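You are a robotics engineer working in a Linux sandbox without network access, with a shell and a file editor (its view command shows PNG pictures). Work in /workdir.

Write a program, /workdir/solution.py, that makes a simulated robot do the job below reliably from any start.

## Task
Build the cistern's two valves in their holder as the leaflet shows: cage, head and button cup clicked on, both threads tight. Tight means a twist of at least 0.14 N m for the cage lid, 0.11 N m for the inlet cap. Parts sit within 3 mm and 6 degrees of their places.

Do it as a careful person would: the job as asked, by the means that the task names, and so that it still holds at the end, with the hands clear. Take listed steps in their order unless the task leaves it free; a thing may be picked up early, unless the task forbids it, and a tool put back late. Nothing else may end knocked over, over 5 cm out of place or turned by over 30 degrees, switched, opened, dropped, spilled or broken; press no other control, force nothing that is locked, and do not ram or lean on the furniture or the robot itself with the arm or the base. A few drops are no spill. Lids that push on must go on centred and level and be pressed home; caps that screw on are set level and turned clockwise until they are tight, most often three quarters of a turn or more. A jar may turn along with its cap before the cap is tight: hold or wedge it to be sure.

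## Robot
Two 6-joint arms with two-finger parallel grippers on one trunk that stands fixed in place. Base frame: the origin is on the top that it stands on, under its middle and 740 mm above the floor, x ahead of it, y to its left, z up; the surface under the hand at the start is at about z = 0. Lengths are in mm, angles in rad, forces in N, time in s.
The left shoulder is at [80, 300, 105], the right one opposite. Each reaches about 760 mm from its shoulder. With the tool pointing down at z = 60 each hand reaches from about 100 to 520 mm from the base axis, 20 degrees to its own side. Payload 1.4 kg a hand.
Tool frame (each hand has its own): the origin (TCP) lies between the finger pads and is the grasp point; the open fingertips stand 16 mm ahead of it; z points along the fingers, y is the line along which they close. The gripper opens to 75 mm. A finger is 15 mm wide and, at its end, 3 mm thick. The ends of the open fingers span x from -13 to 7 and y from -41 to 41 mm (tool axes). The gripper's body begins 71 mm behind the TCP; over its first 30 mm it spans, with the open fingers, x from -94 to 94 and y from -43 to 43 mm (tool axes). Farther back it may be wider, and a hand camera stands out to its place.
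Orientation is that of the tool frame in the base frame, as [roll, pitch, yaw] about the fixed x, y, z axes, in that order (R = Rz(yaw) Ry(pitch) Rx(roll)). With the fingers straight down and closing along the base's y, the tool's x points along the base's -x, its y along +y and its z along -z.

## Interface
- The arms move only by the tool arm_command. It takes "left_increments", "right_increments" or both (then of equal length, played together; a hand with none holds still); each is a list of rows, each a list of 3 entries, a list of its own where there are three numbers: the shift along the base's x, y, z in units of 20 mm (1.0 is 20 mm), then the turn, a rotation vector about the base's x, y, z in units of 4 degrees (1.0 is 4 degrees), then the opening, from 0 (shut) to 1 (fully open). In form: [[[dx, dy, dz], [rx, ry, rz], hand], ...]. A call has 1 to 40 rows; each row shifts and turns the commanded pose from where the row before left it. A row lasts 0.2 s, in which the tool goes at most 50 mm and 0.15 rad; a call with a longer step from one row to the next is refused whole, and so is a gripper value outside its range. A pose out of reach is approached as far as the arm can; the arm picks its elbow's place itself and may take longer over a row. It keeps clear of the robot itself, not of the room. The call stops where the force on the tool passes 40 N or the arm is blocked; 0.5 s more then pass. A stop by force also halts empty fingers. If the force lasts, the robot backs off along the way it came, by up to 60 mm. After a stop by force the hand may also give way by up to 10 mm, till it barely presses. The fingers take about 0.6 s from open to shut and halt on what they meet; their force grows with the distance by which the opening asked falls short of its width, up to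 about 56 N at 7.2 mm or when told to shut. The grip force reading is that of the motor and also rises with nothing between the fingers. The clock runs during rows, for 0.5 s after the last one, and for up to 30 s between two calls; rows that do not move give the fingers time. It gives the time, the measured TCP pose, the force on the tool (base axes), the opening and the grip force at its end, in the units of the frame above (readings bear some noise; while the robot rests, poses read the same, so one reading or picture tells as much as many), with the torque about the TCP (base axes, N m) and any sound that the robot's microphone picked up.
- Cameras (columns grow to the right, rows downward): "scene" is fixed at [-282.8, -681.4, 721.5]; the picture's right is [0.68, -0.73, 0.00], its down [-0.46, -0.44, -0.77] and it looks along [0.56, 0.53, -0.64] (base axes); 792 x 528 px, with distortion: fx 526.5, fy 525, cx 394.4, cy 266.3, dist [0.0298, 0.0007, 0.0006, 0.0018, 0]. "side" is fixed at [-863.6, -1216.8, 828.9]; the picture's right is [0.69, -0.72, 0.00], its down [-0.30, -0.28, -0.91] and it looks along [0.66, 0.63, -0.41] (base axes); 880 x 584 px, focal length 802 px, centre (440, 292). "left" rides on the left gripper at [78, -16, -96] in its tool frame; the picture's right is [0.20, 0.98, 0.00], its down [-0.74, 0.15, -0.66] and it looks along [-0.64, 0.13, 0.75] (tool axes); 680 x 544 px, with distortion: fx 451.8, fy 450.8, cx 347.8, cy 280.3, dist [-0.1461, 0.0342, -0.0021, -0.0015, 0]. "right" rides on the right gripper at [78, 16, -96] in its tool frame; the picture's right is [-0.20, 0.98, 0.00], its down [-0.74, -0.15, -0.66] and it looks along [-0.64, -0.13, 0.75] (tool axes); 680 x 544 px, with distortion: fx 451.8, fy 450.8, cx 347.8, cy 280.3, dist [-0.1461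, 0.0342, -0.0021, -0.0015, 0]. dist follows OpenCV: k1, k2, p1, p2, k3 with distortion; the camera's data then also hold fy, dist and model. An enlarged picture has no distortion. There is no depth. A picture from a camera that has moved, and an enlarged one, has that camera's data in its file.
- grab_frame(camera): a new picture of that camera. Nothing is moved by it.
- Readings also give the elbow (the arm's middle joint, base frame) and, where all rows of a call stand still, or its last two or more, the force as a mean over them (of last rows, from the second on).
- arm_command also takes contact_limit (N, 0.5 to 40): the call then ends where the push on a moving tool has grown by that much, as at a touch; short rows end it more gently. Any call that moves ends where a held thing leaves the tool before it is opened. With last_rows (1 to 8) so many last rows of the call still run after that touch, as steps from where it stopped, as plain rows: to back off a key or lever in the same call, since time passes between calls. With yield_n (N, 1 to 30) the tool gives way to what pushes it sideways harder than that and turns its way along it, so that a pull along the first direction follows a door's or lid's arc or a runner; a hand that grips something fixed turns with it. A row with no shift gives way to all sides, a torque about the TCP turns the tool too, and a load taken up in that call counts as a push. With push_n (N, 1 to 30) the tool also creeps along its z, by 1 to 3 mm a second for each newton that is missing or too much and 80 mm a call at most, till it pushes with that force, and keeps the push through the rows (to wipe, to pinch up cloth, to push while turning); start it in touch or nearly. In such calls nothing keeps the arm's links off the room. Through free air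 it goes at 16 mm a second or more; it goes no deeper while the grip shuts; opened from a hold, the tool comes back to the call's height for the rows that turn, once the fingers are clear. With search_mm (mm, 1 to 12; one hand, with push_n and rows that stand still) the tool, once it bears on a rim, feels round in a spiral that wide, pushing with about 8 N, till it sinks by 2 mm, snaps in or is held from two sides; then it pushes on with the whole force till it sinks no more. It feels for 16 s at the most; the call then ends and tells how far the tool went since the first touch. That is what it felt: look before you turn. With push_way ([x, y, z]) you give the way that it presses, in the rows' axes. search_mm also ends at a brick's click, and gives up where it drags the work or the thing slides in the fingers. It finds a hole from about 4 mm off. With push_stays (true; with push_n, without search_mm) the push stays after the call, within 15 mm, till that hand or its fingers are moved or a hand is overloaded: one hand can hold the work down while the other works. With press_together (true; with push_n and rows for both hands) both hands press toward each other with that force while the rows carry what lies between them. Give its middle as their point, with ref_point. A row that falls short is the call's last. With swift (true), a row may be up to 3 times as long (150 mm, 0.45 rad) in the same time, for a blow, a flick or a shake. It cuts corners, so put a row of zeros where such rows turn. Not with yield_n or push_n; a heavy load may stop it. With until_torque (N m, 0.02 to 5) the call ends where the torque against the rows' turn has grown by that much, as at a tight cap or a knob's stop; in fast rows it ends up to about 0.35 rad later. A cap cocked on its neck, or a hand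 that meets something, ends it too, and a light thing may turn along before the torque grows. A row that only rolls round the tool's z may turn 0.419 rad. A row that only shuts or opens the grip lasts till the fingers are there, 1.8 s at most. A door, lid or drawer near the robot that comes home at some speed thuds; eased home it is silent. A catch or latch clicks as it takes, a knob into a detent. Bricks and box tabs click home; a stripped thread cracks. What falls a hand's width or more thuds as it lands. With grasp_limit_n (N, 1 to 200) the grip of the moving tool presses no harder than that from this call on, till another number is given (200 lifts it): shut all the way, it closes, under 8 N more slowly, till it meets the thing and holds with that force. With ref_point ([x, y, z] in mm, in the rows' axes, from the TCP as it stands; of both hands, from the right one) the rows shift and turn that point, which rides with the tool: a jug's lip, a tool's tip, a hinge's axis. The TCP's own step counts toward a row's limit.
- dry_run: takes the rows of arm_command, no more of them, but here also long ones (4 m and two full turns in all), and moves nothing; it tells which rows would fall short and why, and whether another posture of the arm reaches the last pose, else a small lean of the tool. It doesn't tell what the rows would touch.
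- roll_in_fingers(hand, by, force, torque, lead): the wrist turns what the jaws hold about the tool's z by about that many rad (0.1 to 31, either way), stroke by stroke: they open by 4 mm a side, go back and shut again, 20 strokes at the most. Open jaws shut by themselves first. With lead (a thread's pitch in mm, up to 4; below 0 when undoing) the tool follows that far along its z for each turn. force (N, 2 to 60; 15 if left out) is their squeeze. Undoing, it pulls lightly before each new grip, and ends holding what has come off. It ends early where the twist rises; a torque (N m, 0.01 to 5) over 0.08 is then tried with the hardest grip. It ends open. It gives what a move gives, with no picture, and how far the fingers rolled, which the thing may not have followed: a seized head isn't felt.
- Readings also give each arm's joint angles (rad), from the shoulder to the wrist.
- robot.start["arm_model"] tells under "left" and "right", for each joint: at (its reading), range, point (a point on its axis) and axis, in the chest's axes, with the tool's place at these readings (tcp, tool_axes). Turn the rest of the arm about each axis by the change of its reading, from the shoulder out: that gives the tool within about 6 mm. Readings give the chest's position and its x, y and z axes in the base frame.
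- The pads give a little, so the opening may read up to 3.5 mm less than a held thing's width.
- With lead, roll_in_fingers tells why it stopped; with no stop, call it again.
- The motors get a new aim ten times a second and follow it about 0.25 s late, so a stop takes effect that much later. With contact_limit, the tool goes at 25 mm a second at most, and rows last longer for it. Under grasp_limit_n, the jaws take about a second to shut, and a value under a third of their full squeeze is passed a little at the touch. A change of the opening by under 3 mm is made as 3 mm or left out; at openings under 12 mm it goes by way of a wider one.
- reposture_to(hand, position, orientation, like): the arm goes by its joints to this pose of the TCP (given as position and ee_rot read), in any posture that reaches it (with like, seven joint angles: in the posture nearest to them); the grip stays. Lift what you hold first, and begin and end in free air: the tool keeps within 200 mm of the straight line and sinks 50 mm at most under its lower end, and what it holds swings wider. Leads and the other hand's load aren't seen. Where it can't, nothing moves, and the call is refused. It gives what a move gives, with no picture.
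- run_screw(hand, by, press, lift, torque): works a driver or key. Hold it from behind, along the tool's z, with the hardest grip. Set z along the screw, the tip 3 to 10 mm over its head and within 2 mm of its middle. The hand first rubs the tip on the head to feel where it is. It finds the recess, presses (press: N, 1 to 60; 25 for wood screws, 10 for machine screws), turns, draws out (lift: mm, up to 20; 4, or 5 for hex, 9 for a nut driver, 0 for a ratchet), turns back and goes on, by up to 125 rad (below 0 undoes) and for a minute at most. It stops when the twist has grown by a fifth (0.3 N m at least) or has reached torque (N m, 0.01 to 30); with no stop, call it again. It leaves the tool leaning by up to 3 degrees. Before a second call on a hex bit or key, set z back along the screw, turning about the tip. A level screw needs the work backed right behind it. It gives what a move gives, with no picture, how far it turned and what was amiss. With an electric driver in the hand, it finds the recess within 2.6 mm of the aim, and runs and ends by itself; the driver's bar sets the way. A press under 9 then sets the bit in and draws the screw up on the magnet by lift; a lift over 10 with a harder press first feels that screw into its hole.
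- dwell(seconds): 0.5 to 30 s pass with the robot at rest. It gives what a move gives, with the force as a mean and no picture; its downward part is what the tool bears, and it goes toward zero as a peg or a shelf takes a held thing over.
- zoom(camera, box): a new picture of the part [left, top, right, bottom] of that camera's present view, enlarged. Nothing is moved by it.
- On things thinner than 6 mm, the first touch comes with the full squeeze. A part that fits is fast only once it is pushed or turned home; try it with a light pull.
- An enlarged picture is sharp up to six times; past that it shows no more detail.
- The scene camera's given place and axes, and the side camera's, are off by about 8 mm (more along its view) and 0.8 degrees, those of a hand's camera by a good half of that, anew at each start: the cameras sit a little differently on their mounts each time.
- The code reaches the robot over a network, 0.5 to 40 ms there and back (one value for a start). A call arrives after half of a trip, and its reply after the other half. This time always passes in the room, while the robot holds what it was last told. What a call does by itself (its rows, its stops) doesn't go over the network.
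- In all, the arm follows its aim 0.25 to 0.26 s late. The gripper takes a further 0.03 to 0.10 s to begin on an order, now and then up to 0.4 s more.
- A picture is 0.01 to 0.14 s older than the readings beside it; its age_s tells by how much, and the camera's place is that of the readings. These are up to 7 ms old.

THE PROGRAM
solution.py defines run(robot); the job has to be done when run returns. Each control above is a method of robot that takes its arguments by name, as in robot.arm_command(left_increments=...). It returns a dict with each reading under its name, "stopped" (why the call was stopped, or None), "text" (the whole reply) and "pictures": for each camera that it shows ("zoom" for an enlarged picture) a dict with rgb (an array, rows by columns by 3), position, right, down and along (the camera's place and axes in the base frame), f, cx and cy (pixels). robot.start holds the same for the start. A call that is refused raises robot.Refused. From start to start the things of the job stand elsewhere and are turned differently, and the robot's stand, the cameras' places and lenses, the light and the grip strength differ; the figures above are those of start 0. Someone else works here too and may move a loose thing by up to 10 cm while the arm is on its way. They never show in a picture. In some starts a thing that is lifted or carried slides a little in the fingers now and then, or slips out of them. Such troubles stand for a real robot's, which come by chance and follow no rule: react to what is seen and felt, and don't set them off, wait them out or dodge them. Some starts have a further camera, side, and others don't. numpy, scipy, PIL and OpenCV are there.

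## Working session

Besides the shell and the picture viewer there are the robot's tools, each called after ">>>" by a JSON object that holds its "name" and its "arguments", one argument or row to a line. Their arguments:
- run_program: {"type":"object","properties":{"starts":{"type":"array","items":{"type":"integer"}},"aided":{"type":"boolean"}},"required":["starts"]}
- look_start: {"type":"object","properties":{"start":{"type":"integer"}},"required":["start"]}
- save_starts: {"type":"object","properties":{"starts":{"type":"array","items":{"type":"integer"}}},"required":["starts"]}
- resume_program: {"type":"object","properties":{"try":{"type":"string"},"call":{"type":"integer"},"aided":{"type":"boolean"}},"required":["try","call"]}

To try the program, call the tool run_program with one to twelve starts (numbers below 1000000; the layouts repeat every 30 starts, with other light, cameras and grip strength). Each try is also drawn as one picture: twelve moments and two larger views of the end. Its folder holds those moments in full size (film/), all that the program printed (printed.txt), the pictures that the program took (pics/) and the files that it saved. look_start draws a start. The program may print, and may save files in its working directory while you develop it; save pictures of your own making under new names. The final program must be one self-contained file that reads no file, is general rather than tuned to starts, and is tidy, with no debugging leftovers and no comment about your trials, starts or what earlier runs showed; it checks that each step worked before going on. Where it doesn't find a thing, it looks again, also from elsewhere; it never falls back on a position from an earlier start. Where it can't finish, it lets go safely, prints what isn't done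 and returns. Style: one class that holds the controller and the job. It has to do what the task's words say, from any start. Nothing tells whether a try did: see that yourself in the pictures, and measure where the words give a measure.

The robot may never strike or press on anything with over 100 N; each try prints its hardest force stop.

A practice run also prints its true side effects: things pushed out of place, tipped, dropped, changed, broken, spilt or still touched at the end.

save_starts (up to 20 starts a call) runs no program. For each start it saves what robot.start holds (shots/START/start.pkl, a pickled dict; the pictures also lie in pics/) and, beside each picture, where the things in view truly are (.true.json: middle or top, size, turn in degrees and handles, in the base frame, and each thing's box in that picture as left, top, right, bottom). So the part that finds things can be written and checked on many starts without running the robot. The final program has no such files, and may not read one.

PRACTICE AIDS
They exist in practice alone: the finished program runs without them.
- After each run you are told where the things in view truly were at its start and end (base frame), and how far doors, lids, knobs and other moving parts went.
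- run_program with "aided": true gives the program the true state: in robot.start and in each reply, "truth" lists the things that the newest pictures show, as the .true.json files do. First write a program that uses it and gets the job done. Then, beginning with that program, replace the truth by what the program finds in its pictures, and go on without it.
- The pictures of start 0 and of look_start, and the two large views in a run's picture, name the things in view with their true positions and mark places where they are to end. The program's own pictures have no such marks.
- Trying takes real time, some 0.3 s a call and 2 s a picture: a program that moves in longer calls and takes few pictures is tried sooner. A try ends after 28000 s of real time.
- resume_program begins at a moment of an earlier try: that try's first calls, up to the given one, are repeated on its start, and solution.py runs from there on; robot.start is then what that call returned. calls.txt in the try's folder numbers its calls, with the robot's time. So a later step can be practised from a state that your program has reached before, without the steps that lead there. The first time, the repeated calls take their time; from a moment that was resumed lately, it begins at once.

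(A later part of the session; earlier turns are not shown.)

```bash
cd /workdir; wc -l src/*.py dev/*.py
```

```text
   297 src/1_base.py
   368 src/2_shapes.py
   205 src/3_more.py
   176 src/4_core.py
   467 src/5_see.py
   140 src/6_plan.py
   300 src/7_act.py
    25 dev/arm1.py
    31 dev/arm2.py
    53 dev/ba.py
    20 dev/ba1.py
   160 dev/ba2.py
     5 dev/build.py
    10 dev/cr.py
     8 dev/e_job.py
     7 dev/e_res.py
    15 dev/e_seal.py
    36 dev/e_show.py
     5 dev/e_survey.py
    12 dev/ed.py
    45 dev/exp.py
    60 dev/fing.py
    20 dev/fr.py
    56 dev/harness.py
    13 dev/hv.py
    39 dev/kin.py
    11 dev/lg.py
    11 dev/mont.py
     7 dev/mv.py
    26 dev/ov.py
    69 dev/prof2.py
    50 dev/prof3.py
    48 dev/refine.py
    16 dev/refine2.py
    38 dev/replay.py
  1953 dev/sol.py
    21 dev/t1.py
    15 dev/t10.py
    24 dev/t11.py
     9 dev/t12.py
    13 dev/t13.py
    13 dev/t14.py
    15 dev/t15.py
    15 dev/t16.py
    18 dev/t17.py
    30 dev/t18.py
     7 dev/t19.py
     4 dev/t2.py
    21 dev/t20.py
    29 dev/t21.py
    16 dev/t3.py
    12 dev/t30.py
    15 dev/t4.py
     9 dev/t5.py
     6 dev/t6.py
    26 dev/t7.py
    19 dev/t8.py
    13 dev/t9.py
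    98 dev/vis0.py
  5250 total
```

```bash
cd /workdir; cat src/1_base.py src/4_core.py
```

```text
"""Builds the cistern's inlet valve and flush valve in their holder.

The hand cameras fit shape models to everything on the table. The same sightings calibrate the arms, whose
readings are a few degrees off. Each part is then picked up, measured in the fingers, set on its place and
checked, in the leaflet's order. Lengths are in mm, angles in rad and poses are 4 x 4 matrices.
"""
from functools import lru_cache
from itertools import islice
from types import SimpleNamespace
from typing import NamedTuple

import cv2
import numpy as np
from scipy import sparse
from scipy.sparse.linalg import spsolve
from scipy.spatial.transform import Rotation

cv2.setNumThreads(1)

# ---------------------------------------------------------------- the robot

HANDS = ('left', 'right')
ARM_BASE = {'left': (60, 300, 0), 'right': (60, -300, 0)}
UPPER_ARM, FOREARM, ELBOW_BEND, WRIST, HAND_LENGTH, TCP_OFFSET = 264, 252.24, .2402, 74, 166.3, 44
JOINT_MIN = np.array([-2.58, -1.535, .3, -1.535, -1.535, -2.059])
JOINT_MAX = np.array([2.58, 2.059, 3.054, 1.535, 1.535, 2.059])
# Expected size of an arm's errors: joint offsets, tilt and shift of its base and of its tool, sag of 4 joints.
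ARM_ERRORS = np.array([.025] * 6 + [.02, .02, 5, 5, 5] + [.006, .006, 2, 2, 2] + [.001, .001, .006, .006])
PLAY = np.array([.003] * 3 + [.6] * 3)      # what remains of the tool's pose error once these are known
STIFFNESS = np.array([80, 80, 80, 10, 10, 10])   # of the joints, N m / rad
FRICTION = np.array([.002, .003, .0035, .003, .003, .0035])     # how far a moving joint trails its aim
FULL_OPENING = 75
# Cross sections of a finger: z, front x, back x, and the inner and outer y beyond half the opening.
FINGER = np.array([[14.35, 4.94, -5.77, 0, 2.92], [.85, 4.98, -18.2, .04, 5.25], [-13.4, 5.33, -31, .9, 7.7],
                   [-50.5, 5.13, -66.8, 3.55, 23.45], [-57.3, 3.8, -95, 3.24, 24.45]])
BODY_ROW = 470                              # below this row a hand camera sees its own gripper

# ---------------------------------------------------------------- the things


def sleeve(inner, outer, height, chamfer, lead=1.5):
    """The half cross section of a ring that is alike at both ends."""
    foot = [(inner, lead), (inner + lead, 0), (outer - chamfer, 0), (outer, chamfer)]
    return foot + [(r, height - z) for r, z in foot[::-1]]


# Round parts: colour and half cross section (radius, height), standing the way they are built in.
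PARTS = {
    'large gasket': ('black', sleeve(21, 28, 11, 1.2)),
    'small gasket': ('black', sleeve(12, 20, 10, 1.2)),
    'inlet riser': ('grey', [(0, 22), (10, 22), (11.5, 23.5), (11.5, 32), (19.6, 32), (19.6, 37.1), (13.1, 37.1),
                             (13.1, 87.1), (10.5, 87.1), (10.5, 190), (8.5, 192), (0, 192)]),
    'valve seat': ('white', [(0, 22), (18.9, 22), (20.4, 23.5), (20.4, 33.3), (28, 33.3), (28, 40.6), (23.4, 40.6),
                             (23.4, 49.6), (22, 51), (5.1, 51), (5.1, 150.8), (2.9, 153), (0, 153)]),
    'height ring': ('red', [(12.2, 0), (16.9, 0), (16.9, 14), (12.2, 14), (10.9, 12.7), (10.9, 1.3)]),
    'flush seal': ('red', [(5.6, 1.1), (6.7, 0), (21, 0), (21, 3.8), (9.3, 3.8), (9.3, 16), (6.4, 16), (5.6, 15.2)]),
    'lift tube': ('grey', [(5.5, 1.3), (6.8, 0), (17, 0), (17, 3.6), (11, 3.6), (11, 84.7), (9.7, 86), (6.3, 86),
                           (5.5, 85.2)]),
    'inlet float': ('blue', sleeve(11.3, 27, 48, 2.5, 1.8)),
    'flush float': ('yellow', sleeve(11.6, 21.5, 36, 1.5)),
    'inlet head': ('white', [(0, 19), (11, 19), (11, 1.3), (12.3, 0), (16, 0), (16, 20), (21, 20), (21, 26), (18, 26),
                             (18, 37), (17, 38), (14.8, 38), (14.8, 25), (0, 25)]),
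    'valve cage': ('white', [(24.1, 1.4), (25.5, 0), (28, 0), (28, 106), (24, 106), (24, 119), (23, 120), (20, 120),
                             (20, 104), (24.1, 104)]),
    'inlet diaphragm': ('orange', [(0, 0), (12.4, 0), (13.4, 1), (13.4, 4.2), (6, 4.2), (6, 25.6), (4.9, 26.7),
                                   (0, 26.7)]),
    'inlet cap': ('grey', [(0, 27), (7, 27), (7, 12.8), (18.5, 12.8), (18.5, 1.2), (19.7, 0), (22.5, 0), (22.5, 15),
                           (11, 15), (11, 28.6), (9.6, 30), (0, 30)]),
    'cage lid': ('blue', [(9, 12.6), (24.5, 12.6), (24.5, 1), (25.5, 0), (28, 0), (28, 15.5), (13, 15.5), (13, 26.8),
                          (11.8, 28), (9, 28)]),
    'button cup': ('chrome', [(0, 13), (13.5, 13), (13.5, 1.2), (14.7, 0), (16.8, 0), (16.8, 14), (25, 14), (25, 27),
                              (22.8, 27), (21.6, 25.8), (21.6, 15.1), (0, 15.1)]),
    'full flush ring': ('chrome', sleeve(9.4, 21, 22, 1.3, 1.3)),
    'half flush stud': ('green', [(0, 0), (7.5, 0), (8.9, 1.4), (8.9, 29.6), (7.5, 31), (0, 31)]),
}
PEGS = {'inlet riser': 7.5, 'valve seat': 12.8}     # half side of the square peg under the part
PEG_LENGTH = 22
SOFT = ('flush seal', 'inlet diaphragm')            # squashed by the fingers
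GASKETS = ('large gasket', 'small gasket')          # soft rings, taken by their wall
HOLDER_TOP = 40
FLUSH, INLET = 68, -68                              # the sockets along the holder, whose x axis points to the leaflet
BLOCKS = {'flush block': (14, 218), 'inlet block': (8.5, -213)}     # half side of the socket, y beside the holder
LEAFLET_WIDTH, LEAFLET_HEIGHT, LEAFLET_LEAN = 425, 305, .54


class Step(NamedTuple):
    on: str             # what the part goes on
    seat: float         # the height of its foot there, once it is home
    entry: float        # the height at which the two first meet
    joint: str          # laid, peg, slid, tight, click or thread
    holds: tuple        # the heights at which the fingers may take it
    force: float        # their squeeze
    y: float = 0


# The leaflet's steps in their order.
STEPS = {
    'large gasket': Step('holder', HOLDER_TOP, 43, 'laid', (7.8,), 10, FLUSH),
    'small gasket': Step('holder', HOLDER_TOP, 43, 'laid', (7.5,), 10, INLET),
    'inlet riser': Step('holder', 18, 50, 'peg', (70, 100, 120, 140, 160), 40, INLET),
    'valve seat': Step('holder', 18, 51, 'peg', (100, 85, 115, 70, 130), 40, FLUSH),
    'height ring': Step('inlet riser', 87, 192, 'slid', (8,), 20),
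    'flush seal': Step('valve seat', 51, 153, 'tight', (12,), 14),
    'lift tube': Step('valve seat', 67, 153, 'slid', (45, 60, 72), 25),
    'inlet float': Step('inlet riser', 101, 192, 'slid', (28, 38), 20),
    'flush float': Step('lift tube', 3.6, 86, 'slid', (20, 28), 20),
    'inlet head': Step('inlet riser', 173, 192, 'click', (23, 33.5), 45),
    'valve cage': Step('valve seat', 41, 153, 'click', (75, 90, 60), 45),
    'inlet diaphragm': Step('inlet head', 25, 38, 'laid', (21,), 8),
    'inlet cap': Step('inlet head', 26, 51.7, 'thread', (8, 22.5), 20),
    'cage lid': Step('valve cage', 107, 120, 'thread', (8, 22.5), 20),
    'button cup': Step('cage lid', 15.5, 28, 'click', (19,), 45),
    'full flush ring': Step('button cup', 15.1, 27, 'laid', (19, 11), 20),
    'half flush stud': Step('full flush ring', 0, 22, 'laid', (28, 16), 15),
}

# Hues as log(red / green) and log(blue / green), both taken relative to the table.
HUES = {'table': (0, 0), 'plain': (.28, -.01), 'wood': (.52, -.36), 'red': (1.28, -.01), 'orange': (.84, -.86),
        'yellow': (.46, -1.28), 'green': (-.5, -.5), 'blue': (-.35, .47)}
TABLE_HUE = (-.29, -.04, 4.7)
BRIGHTNESS = {'black': (-9, -.3), 'grey': (-1.05, .7), 'white': (-.6, 9), 'chrome': (-9, 9)}
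SURE, FOUND, TRACKED = .72, .6, .5           # the quality of a fit beyond doubt, of a new thing's and of a known one's
# How far a thing may be from the pose that it is noted at: turns and shifts about x (where its top points), y and z.
STANDING = (.003, .003, 10, 100, 100, .2)
LYING = (1, .03, 10, 100, 100, 1.5)
LOOSE = (.3, .2, 10, 100, 100, 10)
BUILT_IN = (.06, .06, .1, 2, 2, 2)
SETTLED = (.008, .008, .03, .8, .8, .5)
IN_HAND = (.012, .05, .08, 2, .5, 2)        # y along the fingers' closing line, z along the part

# ---------------------------------------------------------------- poses


def shift(x, y=None, z=None):
    """Translation by (x, y, z), or by an array of such vectors."""
    p = np.asarray(x, float) if y is None else np.stack(np.broadcast_arrays(x, y, z), -1)
    pose = np.tile(np.eye(4), p.shape[:-1] + (1, 1))
    pose[..., :3, 3] = p
    return pose


def turn(axis, angle):
    """Rotation about 'x', 'y' or 'z' by an angle or an array of angles."""
    i, j = {'x': (1, 2), 'y': (2, 0), 'z': (0, 1)}[axis]
    pose = np.tile(np.eye(4), np.shape(angle) + (1, 1))
    pose[..., i, i] = pose[..., j, j] = np.cos(angle)
    pose[..., j, i] = np.sin(angle)
    pose[..., i, j] = -pose[..., j, i]
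    return pose


def twist(e):
    """Pose from a rotation vector and a shift."""
    e = np.asarray(e, float)
    pose = shift(e[..., 3:])
    pose[..., :3, :3] = Rotation.from_rotvec(e[..., :3].reshape(-1, 3)).as_matrix().reshape(e.shape[:-1] + (3, 3))
    return pose


def change(a, b):
    """Turn and shift, in base axes, that take pose a to pose b."""
    spin = b[..., :3, :3] @ np.swapaxes(a[..., :3, :3], -1, -2)
    spin = Rotation.from_matrix(spin.reshape(-1, 3, 3)).as_rotvec().reshape(spin.shape[:-1])
    return np.concatenate([spin, b[..., :3, 3] - a[..., :3, 3]], -1)


def changed(pose, e):
    """The pose after a turn about its own origin and a shift, both in base axes."""
    out = twist(e) @ pose
    out[..., :3, 3] = pose[..., :3, 3] + np.asarray(e)[..., 3:]
    return out


def unspun(pose, like):
    """The pose turned about its own z axis to be as like the other as it can."""
    d = inverse(like) @ pose
    return pose @ turn('z', np.arctan2(d[..., 0, 1] - d[..., 1, 0], d[..., 0, 0] + d[..., 1, 1]))


def heading(pose):
    """The turn about the vertical that takes x to where the pose's z axis points."""
    return turn('z', np.arctan2(pose[..., 1, 2], pose[..., 0, 2]))


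def inverse(pose):
    return np.linalg.inv(pose)


def apply(pose, points):
    points = np.asarray(points, float)
    if points.ndim == 1:
        return pose[..., :3, :3] @ points + pose[..., :3, 3]
    return points @ np.swapaxes(pose[..., :3, :3], -1, -2) + pose[..., None, :3, 3]


def adjoint(pose):
    """Carries a small twist from the frame 'pose' into the frame that 'pose' is given in."""
    out = np.zeros(pose.shape[:-2] + (6, 6))
    out[..., :3, :3] = out[..., 3:, 3:] = pose[..., :3, :3]
    out[..., 3:, :3] = np.cross(pose[..., :3, 3:], pose[..., :3, :3], axis=-2)
    return out


def norm(v):
    return np.linalg.norm(v, axis=-1)


def unit(v):
    return v / (norm(v)[..., None] + 1e-12)


def wrap(angle, period=2 * np.pi):
    return (angle + period / 2) % period - period / 2


def leaning(azimuth, tilt):
    """Tool pointing down, its fingers leaning by tilt towards the azimuth (camera on the low side)."""
    return turn('z', azimuth) @ turn('y', np.pi - np.asarray(tilt))


# ---------------------------------------------------------------- arm kinematics

def other_hand(hand):
    return HANDS[1 - HANDS.index(hand)]


def links(hand, q):
    """Frames at the shoulder, elbow, two wrist joints and the tool for joint angles q."""
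    q = np.moveaxis(q, -1, 0)
    shoulder = shift(ARM_BASE[hand]) @ turn('z', q[0]) @ shift(20, 0, 105) @ turn('y', q[1])
    elbow = shoulder @ shift(0, 0, UPPER_ARM) @ turn('y', q[2] - ELBOW_BEND)
    pitch = elbow @ shift(0, 0, FOREARM) @ turn('y', q[3] + ELBOW_BEND)
    yaw = pitch @ shift(0, 0, WRIST) @ turn('x', q[4])
    return shoulder, elbow, pitch, yaw, yaw @ turn('z', q[5]) @ shift(TCP_OFFSET, 0, HAND_LENGTH)


def forward(hand, q):
    return links(hand, q)[-1]


def joints(hand, pose):
    """Joint angles for tool poses; poses out of reach give a straight elbow, which is out of range."""
    x, y, z = np.moveaxis(apply(pose, (-TCP_OFFSET, 0, -HAND_LENGTH)) - ARM_BASE[hand], -1, 0)
    base = np.arctan2(y, x)
    m = turn('z', -base) @ pose
    pitch = np.arctan2(m[..., 0, 2], m[..., 2, 2]) % (2 * np.pi)
    out, up = np.hypot(x, y) - 20 - WRIST * np.sin(pitch), z - 105 - WRIST * np.cos(pitch)
    bend = np.arccos(np.clip((out ** 2 + up ** 2 - UPPER_ARM ** 2 - FOREARM ** 2) / (2 * UPPER_ARM * FOREARM), -1, 1))
    lift = np.arctan2(out, up) - np.arctan2(FOREARM * np.sin(bend), UPPER_ARM + FOREARM * np.cos(bend))
    return np.stack([base, lift, bend + ELBOW_BEND, pitch - lift - bend - ELBOW_BEND,
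                     -np.arcsin(np.clip(m[..., 1, 2], -1, 1)), np.arctan2(m[..., 1, 0], m[..., 1, 1])], -1)


def joint_margin(q):
    return np.minimum(q - JOINT_MIN, JOINT_MAX - q).min(-1)


def joint_errors(q, errors):
    """How far the joints truly are from their readings: an offset, and sag under the weight they carry."""
    upper, fore, pitch = q[..., 1], q[..., 1] + q[..., 2] - ELBOW_BEND, q[..., 1:4].sum(-1)
    wrist = np.sin(pitch) * (.9 + .57 * np.cos(q[..., 4]))
    elbow = wrist + 4.85 * np.sin(fore)
    zero = 0 * wrist
    load = np.stack([zero, elbow + 8.25 * np.sin(upper), elbow, wrist, .57 * np.cos(pitch) * np.sin(q[..., 4]), zero], -1)
    return errors[..., :6] + load * errors[..., [16, 16, 17, 18, 19, 19]]


def mount_errors(hand, errors):
    """Where the arm's base and its tool truly are, relative to where they should be."""
    def pose(e):
        return twist(np.insert(e, 2, 0, axis=-1))
    return shift(ARM_BASE[hand]) @ pose(errors[..., 6:11]) @ inverse(shift(ARM_BASE[hand])), pose(errors[..., 11:16])


def true_links(hand, q, errors):
    base, tool = mount_errors(hand, errors)
    *frames, last = links(hand, q + joint_errors(q, errors))
    return [base @ frame for frame in (*frames, last @ tool)]


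def true_pose(hand, q, errors):
    return true_links(hand, q, errors)[-1]


def bend(hand, q, force, point=(0, 0, 0)):
    """How far the joints' aims must pass q for that point of the tool to press with the force."""
    nudged = forward(hand, q[..., None, :] + 1e-3 * np.eye(6))
    return (apply(nudged, point) - apply(forward(hand, q), point)[..., None, :]) @ force / STIFFNESS


def true_joints(hand, pose, errors):
    """The joint readings at which the tool truly is at the pose."""
    base, tool = mount_errors(hand, errors)
    q = joints(hand, inverse(base) @ pose @ inverse(tool))
    return q - joint_errors(q - errors[:6], errors)


class Setback(Exception):
    """Something went otherwise than planned; the step can be tried again."""


class ValveBuilder:
    """The controller and the job."""

    def __init__(self, robot):
        self.robot, self.reading = robot, dict(robot.start)
        self.rng = np.random.default_rng(0)
        self.aim = {hand: self.posture(hand) for hand in HANDS}         # the joint angles last asked for
        self.lead = {hand: np.zeros(6) for hand in HANDS}               # by how much they must pass those wanted
        self.opening = {hand: FULL_OPENING for hand in HANDS}
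        self.errors = {hand: np.zeros(len(ARM_ERRORS)) for hand in HANDS}
        self.play = {hand: np.zeros(6) for hand in HANDS}
        self.tables = {hand: [np.array(TABLE_HUE)] for hand in HANDS}   # the table's hue in each picture
        self.watching = {hand: None for hand in HANDS}                  # the shot of a hand that watches the holder
        self.held = None
        self.shots, self.things, self.sightings, self.glimpses = [], [], [], []
        self.known, self.last_seen, self.leaflet = {}, {}, None
        self.built, self.fastened = [], set()                           # parts on their places; those clicked or tight
        self.stated_mount, self.mount, self.viewpoints = {}, {}, {}
        for hand in HANDS:
            view = make_view(robot.start['pictures'][hand], self.tables[hand][0])
            self.tables[hand] = [view.table]
            self.stated_mount[hand] = inverse(view.pose) @ self.read_pose(hand)
            self.mount[hand], _ = fit_fingers(view, self.stated_mount[hand], self.width(hand))
            self.viewpoints[hand] = self.sample_viewpoints(hand)

    # ------------------------------------------------------------ moving

    def call(self, control, **arguments):
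        reply = getattr(self.robot, control)(**arguments)
        self.reading.update(reply)
        if self.held and 'click' in reply['text']:
            self.fastened.add(self.held.name)
        return reply

    def read_pose(self, hand):
        return twist([*Rotation.from_euler('xyz', self.reading[hand + '_ee_rot']).as_rotvec(),
                      *self.reading[hand + '_position']])

    def posture(self, hand):
        return joints(hand, self.read_pose(hand))

    def width(self, hand):
        return self.reading[hand + '_width']

    def load(self, hand):
        return self.held if self.held and self.held.hand == hand else None

    def tool(self, hand):
        """Where the tool truly is."""
        return changed(true_pose(hand, self.posture(hand), self.errors[hand]), self.play[hand])

    def held_pose(self):
        return self.tool(self.held.hand) @ self.held.grip

    def posture_for(self, hand, pose):
        q = true_joints(hand, changed(pose, -self.play[hand]), self.errors[hand])
        if joint_margin(q).min() < .01:
            raise Setback('the place is out of reach')
        return q

    def send(self, hand, aims, pace=1., openings=None, **options):
        """Takes the joints' aims through the given ones, in rows that are short enough."""
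        rows, self.watching[hand] = [], None
        for aim, opening in zip(aims, [self.opening[hand]] * len(aims) if openings is None else openings):
            poses = forward(hand, np.linspace(self.aim[hand], aim, 11))
            steps = change(poses[:-1], poses[1:])
            count = int(10 * max(norm(steps[:, 3:]).max() / 36, norm(steps[:, :3]).max() / .13) / pace) + 1
            poses = forward(hand, np.linspace(self.aim[hand], aim, count + 1))
            widths = opening + np.fix(np.linspace(self.opening[hand] - opening, 0, count + 1)[1:] / 10) * 10
            rows += [[(step[3:] / 20).tolist(), (np.degrees(step[:3]) / 4).tolist(), float(width / FULL_OPENING)]
                     for step, width in zip(change(poses[:-1], poses[1:]), widths)]
            self.aim[hand], self.opening[hand] = aim, opening
        for i in range(0, len(rows), 40):
            reply = self.call('arm_command', **{hand + '_increments': rows[i:i + 40]}, **options)
            if reply['stopped']:
                self.aim[hand], self.lead[hand] = self.posture(hand), np.zeros(6)
                raise Setback(reply['stopped'])

    def glide(self, hand, pose, pace=.4):
        """Moves the tool in a straight line."""
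        start = self.tool(hand)
        way = change(start, pose)
        count = int(max(norm(way[3:]) / 34, norm(way[:3]) / .12) / pace) + 1
        postures = self.posture_for(hand, changed(start, way * np.linspace(0, 1, count + 1)[1:, None]))
        self.send(hand, postures + self.lead[hand] + FRICTION * np.tanh((postures - self.posture(hand)) / .004))

    def settle(self, hand, pose, within=1., point=(0, 0, 0)):
        """Corrects the aim until the tool, judged at that point of it, rests close enough to the pose."""
        goal = self.posture_for(hand, pose)
        for _ in range(5):
            off, short = change(self.tool(hand) @ shift(point), pose @ shift(point)), goal - self.posture(hand)
            if norm(off[3:] * (1, 1, .7)) < within and norm(off[:3]) < .015:
                break
            self.lead[hand] = np.clip(self.lead[hand] + .45 * short, -.035, .035)
            self.send(hand, [goal + self.lead[hand] + FRICTION * np.tanh(short / .004)])

    def press(self, hand, poses, force, point, pace=.3):
        """Takes the tool through the poses, its soft joints bent so that the point of it presses down."""
        q = self.posture_for(hand, poses)
        try:
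            self.send(hand, q + self.lead[hand] + bend(hand, q, (0, 0, -force), point), pace)
        except Setback as stop:
            if 'blocked' not in str(stop):
                raise

    def set_opening(self, hand, opening, **options):
        self.opening[hand] = opening
        self.send(hand, [self.aim[hand]] * 2, **options)

    def spheres(self, hand, q, opening, load=None):
        """The middles of the spheres that cover an arm and its load, the table of them, and the arm's frames."""
        frames, own = true_links(hand, q, self.errors[hand]), hand_spheres(hand)
        if load:
            part = part_spheres(load.name)
            own = np.r_[own, np.c_[apply(load.grip, part[:, :3]), part[:, 3:]]]
        middles = [apply(frames[-1], own[:, :3] + np.multiply.outer(opening, own[:, 5:] * (0, 1, 0)))]
        middles += [apply(frame, arm[:, :3]) for frame, arm in zip(frames, ARM_SPHERES)]
        return np.concatenate(middles, -2), np.vstack([own, *ARM_SPHERES]), frames

    def gap(self, hand, q, opening, room, load=None, weighted=False):
        """The room that the arm has in each posture; if weighted, relative to what each of its parts needs."""
        middles, table, (shoulder, _, _, wrist, _) = self.spheres(hand, q, opening, load)
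        gaps = sphere_gaps(middles, table[:, 3], room)
        own = slice(len(table) - sum(map(len, ARM_SPHERES)))
        near = apply(inverse(shoulder), middles[:, own])
        near[..., 2] -= np.clip(near[..., 2], 0, UPPER_ARM)
        gaps[:, own] = np.minimum(gaps[:, own], norm(near) - table[own, 3] - 45)
        ahead = ((wrist[:, :2, 3] - ARM_BASE[hand][:2]) * np.c_[np.cos(q[:, 0]), np.sin(q[:, 0])]).sum(1)
        return np.minimum((gaps / table[:, 4] if weighted else gaps).min(1), ahead - 40)

    def arm_solids(self, hand, q):
        shoulder, elbow, pitch, _, tool = true_links(hand, q, self.errors[hand])
        return [solid(shoulder, 0, 0, 0, 330, 58), solid(elbow @ shift(-28, 0, 0), 28, 0, -55, 300, 52),
                solid(pitch @ shift(-25, 0, 0), 25, 0, 0, 125, 52), solid(tool, 80, 40, -180, -45, 30),
                solid(tool @ shift(-25, 0, 0), 30, 45, -45, 25, 15)]

    def scenery(self, skip=None):
        """Everything that a hand must keep off, as solids, but for the other arm."""
        things = [*self.known.values(), *self.last_seen.values()]
        solids = STAND + [s for thing in things if thing.name != skip for s in solids_of(thing.name, thing.pose)]
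        if 'holder' not in self.known:
            return solids + [solid(shift(670, 0, 0), 200, 1200, 0, 900)]
        holder = self.known['holder'].pose
        solids += [solid(holder @ shift(600, 0, 0), 200, 1500, 0, 900), solid(holder @ shift(0, 900, 0), 900, 200, 0, 320)]
        if self.leaflet:
            front = holder @ self.leaflet.place @ turn('y', LEAFLET_LEAN)
            return solids + [solid(front @ shift(70, 0, 0), 74, LEAFLET_WIDTH / 2 + 10, -80, LEAFLET_HEIGHT + 10)]
        return solids + [solid(holder @ shift(100, 0, 0) @ turn('y', LEAFLET_LEAN) @ shift(100, 0, 0), 100, 320, -80, 320)]

    def room(self, hand, extra=()):
        other = other_hand(hand)
        carried = solids_of(self.held.name, self.held_pose()) if self.load(other) else []
        return pack(self.scenery() + self.arm_solids(other, self.posture(other)) + carried + list(extra))

    def travel(self, hand, goal, opening=None, extra=()):
        """Moves the arm to a posture on a path that keeps off everything known."""
        room, load = self.room(hand, extra), self.load(hand)
        start = np.r_[self.posture(hand), self.width(hand)]
        goal = np.r_[goal, start[6] if opening is None else opening]

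        def gap(q):
            return self.gap(hand, q[:, :6], q[:, 6], room, load)

        if gap(goal[None])[0] < 0:
            raise Setback('the place to go to is taken')
        path = find_path(gap, start, goal, 20, self.rng) or find_path(gap, start, goal, 10, self.rng)
        if not path:
            raise Setback('there is no free path')
        path = np.repeat(path[1:], 2, 0)
        self.play[hand], self.lead[hand] = np.zeros(6), self.lead[hand] / 2
        self.send(hand, path[:, :6] + self.lead[hand], .8 if load else 1, None if opening is None else path[:, 6])
```

```bash
cd /workdir; cat src/7_act.py
```

```text
    # ------------------------------------------------------------ handling

    def pick(self, name, plan):
        hand, thing = plan.hand, self.known[name]
        planned, step = thing.pose, STEPS[name]
        place = self.place_of(name) @ shift(0, 0, step.entry - step.seat) if plan.rest is None else plan.rest
        outward = np.arctan2(*(place[:2, 3] - ARM_BASE[hand][:2])[::-1])
        later = shift(place[:3, 3] + (0, 0, 30)) @ leaning(outward, .7)
        self.make_way(hand, [later, plan.standoff, planned @ plan.hold], place[:3, 3])
        self.travel(hand, true_joints(hand, plan.standoff, self.errors[hand]), plan.opening)
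        for within in (2.5, 1.):
            fit = self.observe(hand).fits.get(name)
            if self.known.get(name) is not thing or norm(change(planned, thing.pose)[3:]) > 12:
                raise Setback('it is no longer where it was')
            if within > 2 and fit and quality(fit) < TRACKED:
                self.forget(name)
                raise Setback('it does not look as expected')
            self.glide(hand, unspun(thing.pose, planned) @ plan.hold)
            self.settle(hand, unspun(thing.pose, planned) @ plan.hold, within)
        self.set_opening(hand, 0, grasp_limit_n=step.force)
        self.trace('gripped', self.width(hand), plan.width, self.reading[hand + '_grip_force'])
        if not self.grips(hand, name, plan.width):
            self.let_go(hand, plan.opening)
            self.forget(name)
            raise Setback('the fingers missed it')
        grip = inverse(self.tool(hand)) @ self.known.pop(name).pose
        middle = apply(grip, (0, 0, apply(inverse(grip), pad_point(name))[2]))
        centred = middle * (1, 0, 1) + inverse(plan.hold)[:3, 3] * (0, 1, 0)
        level = twist([*np.cross(grip[:3, 2], unit(grip[:3, 2] * (1, 0, 1))), 0, 0, 0])
        self.held = SimpleNamespace(name=name, hand=hand, width=plan.width, origin=thing.pose, drag=0,
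                                    grip=shift(centred) @ level @ shift(-middle) @ grip)
        if not self.is_on(name, thing.pose):
            self.lift(LIFT)

    def grips(self, hand, name, width):
        return -(8 if name in SOFT else 4) < self.width(hand) - width < 3

    def lift(self, height):
        """Raises the held part by that height, or right off its place if it is on it, and measures it."""
        hand, step = self.held.hand, STEPS[self.held.name]
        x, y, z = (inverse(self.place_of(self.held.name)) @ self.held_pose())[:3, 3]
        if np.hypot(x, y) < 15:
            height = step.entry - step.seat + ABOVE - z
        if height > 0:
            self.glide(hand, shift(0, 0, height) @ self.tool(hand))
        self.measure_held()

    def let_go(self, hand, opening):
        """Opens the fingers and draws the hand back."""
        self.set_opening(hand, opening)
        self.held = None
        self.glide(hand, self.way_out(hand, self.tool(hand), opening, self.room(hand))[1])

    def height_on(self, place):
        """How high the held part is above a place."""
        return (inverse(place) @ self.held_pose())[2, 3]

    def carry_to(self, pose, within=None, pace=.4):
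        """Moves the held part in a straight line, and settles it there if a tolerance is given."""
        hand, tool = self.held.hand, pose @ inverse(self.held.grip)
        self.glide(hand, tool, pace)
        if within:
            self.settle(hand, tool, within, self.held.grip[:3, 3])

    def bear_on(self, place, force, moves=np.eye(4)[None], pace=.3):
        """Presses the held part down on its place, as high as it now stands, while it makes those moves."""
        poses = place @ shift(0, 0, self.height_on(place)) @ moves
        self.press(self.held.hand, poses @ inverse(self.held.grip), force, self.held.grip[:3, 3], pace)

    def put_down(self, rest):
        name, hand = self.held.name, self.held.hand
        place, drop = self.plan_release(rest)
        tools = shift(0, 0, [drop, 10 + ABOVE]) @ place @ inverse(self.held.grip)
        self.make_way(hand, tools, place[:3, 3])
        self.travel(hand, true_joints(hand, tools[-1], self.errors[hand]))
        self.measure_held()
        self.carry_to(shift(0, 0, 6 + drop) @ place, 1.5)
        self.carry_to(shift(0, 0, drop - 2) @ place, pace=.15)
        self.known[name] = self.add_thing(name, place, STANDING if place[2, 2] > .99 else LYING)
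        self.let_go(hand, min(self.held.width + RELEASE + 6, FULL_OPENING))
        self.observe(hand)

    def loosen_stack(self, name):
        """The parts under this one have some play and may have moved; they are measured afresh."""
        for below in self.built:
            thing = self.known[below]
            if norm(thing.pose[:2, 3] - self.place_of(name)[:2, 3]) < 60:
                self.known[below] = self.add_thing(below, thing.pose, SETTLED)

    def bring_over(self, rim, rise):
        """Brings the held part high over its place, in view of the other hand. Gives its spin on the place, and the
        height at which it is to be let go."""
        name, hand = self.held.name, self.held.hand
        for _ in range(3):
            (place, drop), grip = self.plan_release(None), self.held.grip
            spin = inverse(self.place_of(name)) @ place
            tools = shift(0, 0, [rim + 3, drop, rise + ABOVE]) @ place @ inverse(grip)
            self.make_way(hand, tools, apply(place, (0, 0, rim + 3)), shape(name).radius, name in PEGS)
            self.travel(hand, true_joints(hand, tools[-1], self.errors[hand]))
            self.loosen_stack(name)
            self.measure_held(apply(place, (0, 0, rise + ABOVE - 5)))
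            if norm(change(grip, self.held.grip)[:3]) < .12:
                break
        return spin, drop

    def line_up(self, spin, height):
        """Brings the held part over its place until the pictures show it there; gives the place."""
        name = self.held.name
        for _ in range(3):
            self.carry_to(self.place_of(name) @ spin @ shift(0, 0, height), .9)
            part = self.measure_held(apply(self.place_of(name), (0, 0, height + 5))).pose
            off = change(np.eye(4), inverse(self.place_of(name) @ spin) @ part)
            if norm(off[3:5]) < 1.1 and norm(off[:3]) < .025:
                break
        return self.place_of(name) @ spin

    def lower(self, place, rim, goal, near):
        """Lowers the held part past the rim of its place to the goal, or until it stops near that, with as much force
        as it needs. Where it catches on the rim, it is raised a little and tried slightly aside."""
        held, joint = self.held, STEPS[self.held.name].joint
        aside, tries, force, stalled, way = place, 0, 0, False, self.rng.uniform(0, 7)
        wiggle = turn('z', [0, .06, 0, -.06, 0] if joint == 'peg' else [0])
        while (height := self.height_on(place)) > goal + .7:
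            at_rim = height > rim - 6
            stride = 0 if stalled else min(5 if abs(height - rim) < 6 else 15, height - goal + 2)
            if stalled:
                self.bear_on(aside, force, wiggle if at_rim else wiggle[:1])
            elif force:
                self.bear_on(aside, force, shift(0, 0, [-stride / 2, -stride]))
            else:
                self.carry_to(aside @ shift(0, 0, height - stride), pace=.15)
            x, y, z = (inverse(place) @ self.held_pose())[:3, 3]
            self.trace('  lower', force, np.array([x, y, z]), self.width(held.hand))
            stalled = z > height - 1.5
            if np.hypot(x, y) > 6 + force / 4:
                return False
            if not stalled:
                force = 0 if at_rim and joint != 'tight' else min(max(force + .5 * (z - height + stride), 0), 28) * (force > 0)
                held.drag = force
            elif z < goal + near and (force or not at_rim):
                break
            elif force < {'tight': (28, 24), 'slid': (28, 8)}.get(joint, (12, 8))[int(at_rim)]:
                force += 4
            elif tries == 5 or not at_rim:
                return False
            else:
                aside = place @ shift(apply(turn('z', way + 2.4 * tries), (.5 + .3 * tries, 0, 0)))
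                self.bear_on(place, 0)
                self.carry_to(aside @ shift(0, 0, rim + 3), 1)
                tries, force, stalled = tries + 1, 0, False
        return True

    def press_home(self, place):
        """Presses the held part ever harder: till it clicks if it is to, else well beyond the force it slides with."""
        name, drag = self.held.name, self.held.drag
        for force in np.arange(drag + 4.5, 36 if STEPS[name].joint == 'click' else min(drag + 10, 33), 4):
            if name not in self.fastened:
                self.bear_on(place, force)
                self.trace('  press', force, self.height_on(place), np.array(self.reading[self.held.hand + '_ft_force']))
        self.bear_on(place, 2)

    def set_on(self):
        """Brings the held part to its place and lowers it there. Gives the place and the height to let go at."""
        name, step = self.held.name, STEPS[self.held.name]
        rise = step.entry - step.seat
        rim = PEG_LENGTH if step.joint == 'peg' else rise
        near = {'click': 7, 'thread': 14}.get(step.joint, 2 if name in GASKETS else 3.5)
        if self.is_on(name, self.held_pose()):
            place = unspun(self.place_of(name), self.held_pose())
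            _, (drop,) = self.placing(self.held.hand, name, None, (inverse(self.place_of(name)) @ place @ inverse(self.held.grip))[None], self.held.width)
            self.lower(place, rim, drop, near)
            return place, drop
        spin, drop = self.bring_over(rim, rise)
        for attempt in range(3):
            if attempt:
                self.loosen_stack(name)
                self.measure_held(apply(self.place_of(name), (0, 0, rise + 10)))
            place = self.line_up(spin, rise + 4)
            if rim < rise:
                place = self.line_up(spin, rim + 4)
            if self.lower(place, rim, drop, near) or step.joint == 'tight' and self.height_on(place) < rim - 4:
                return place, drop
            self.bear_on(place, 0)
            self.carry_to(place @ shift(0, 0, rise + 8))
        raise Setback('it does not go on')

    def insert(self):
        joint = STEPS[self.held.name].joint
        place, drop = self.set_on()
        if joint == 'thread':
            self.screw_on(place)
        elif joint in ('peg', 'tight', 'click') or self.held.drag and not drop:
            self.press_home(place)
        if not drop or self.held.drag:
            self.bear_on(place, 0)
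        self.trace('down', self.height_on(place), drop)
        self.release()

    def release(self):
        """Lets go of the held part on its place and checks it there."""
        name, hand = self.held.name, self.held.hand
        self.loosen_stack(name)
        self.last_seen[name] = SimpleNamespace(name=name, pose=unspun(self.place_of(name), self.held_pose()))
        self.let_go(hand, min(self.held.width + RELEASE, FULL_OPENING))
        self.check(name, hand)

    def screw_on(self, place):
        self.checkpoint('thread ' + self.held.name)
        raise KeyError('threads')

    def check(self, name, hand):
        """Finds where the part has come to rest; it counts as built in only if that is its place."""
        step, model, place = STEPS[name], shape(name), self.last_seen[name].pose
        views = [self.watch(hand), self.watch(other_hand(hand), apply(place, model.middle))]
        heights = np.arange(3.5, step.entry - step.seat + 3, 3.5)
        fits = [best_fit(lambda start: fit_shape(view, name, start, shift(apply(start, model.middle)), BUILT_IN,
                                                 self.obstacles()), view, place, (2.5,), heights) for view in views]
        best = max(filter(None, fits), key=lambda fit: quality(fit) * (.5 + fit.share), default=None)
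        self.trace('check', *[fit and quality(fit) for fit in fits])
        for view, fit in zip(views, fits):
            view.fits[name] = fit
        if not best or quality(best) < TRACKED:
            raise Setback('it is not on its place')
        self.known[name] = thing = self.add_thing(name, best.pose, BUILT_IN)
        del self.last_seen[name]
        for view, fit in zip(views, fits):
            if fit and quality(fit) >= TRACKED and norm(change(fit.pose, best.pose)[3:]) < 4:
                self.add_sighting(view, thing, fit)
        self.adjust(views[0])
        off = change(np.eye(4), unspun(inverse(self.place_of(name)) @ thing.pose, np.eye(4)))
        self.trace('  off', off)
        if off[5] + model.radius * norm(off[:2]) > (2.2 if name in GASKETS else 3) or norm(off[3:5]) > 2.8:
            raise Setback('it is not right down')
        if step.joint in ('click', 'thread') and name not in self.fastened:
            raise Setback('it is not fast')
        self.built.append(name)

    # ------------------------------------------------------------ the job

    def leave_start(self):
        for hand in HANDS:
            self.observe(hand)
            x, y, z = self.tool(hand)[:3, 3]
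            self.glide(hand, shift(x - 10, y, z + 35) @ leaning(0, .15), 1)
            self.glide(hand, shift(x - 40, y, z + 125) @ leaning(0, .6), 1)

    def still_holds(self):
        """Checks that the held part is still between the fingers; if not, it is to be looked for under them."""
        held = self.held
        self.call('dwell', seconds=1)
        if not self.grips(held.hand, held.name, held.width):
            self.last_seen[held.name] = SimpleNamespace(name=held.name, pose=shift(self.held_pose()[:3, 3] * (1, 1, 0)))
            self.held = None
        return self.held is not None

    def set_aside(self):
        """Puts the held part down wherever its hold allows."""
        origin = self.held.origin
        for rest in self.free_rests(self.held.name, origin) + [origin]:
            try:
                self.plan_release(rest)
            except Setback:
                continue
            return self.put_down(rest)
        raise Setback('there is no place to put it down')

    def build_in(self, name):
        setbacks = 0
        for _ in range(16):
            if name in self.built:
                return
            try:
                if self.held and self.still_holds():
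                    if self.is_on(name, self.held_pose()):
                        self.release()
                        continue
                    self.lift(15)
                    if setbacks % 2:
                        self.insert()
                    else:
                        self.set_aside()
                elif name not in self.known:
                    self.survey([name], 12, self.last_seen[name].pose[:3, 3] if name in self.last_seen else None)
                    if name not in self.known:
                        raise Setback('it is nowhere to be seen')
                else:
                    plan = self.plan(name, .01 + setbacks * .3)
                    self.trace('plan', name, plan)
                    self.pick(name, plan)
                    if plan.rest is None:
                        self.insert()
                    else:
                        self.put_down(plan.rest)
            except Setback as setback:
                self.trace('SETBACK', name, setback)
                setbacks += 1
                if setbacks > MAXSET:
                    break
        raise Setback(name)
```

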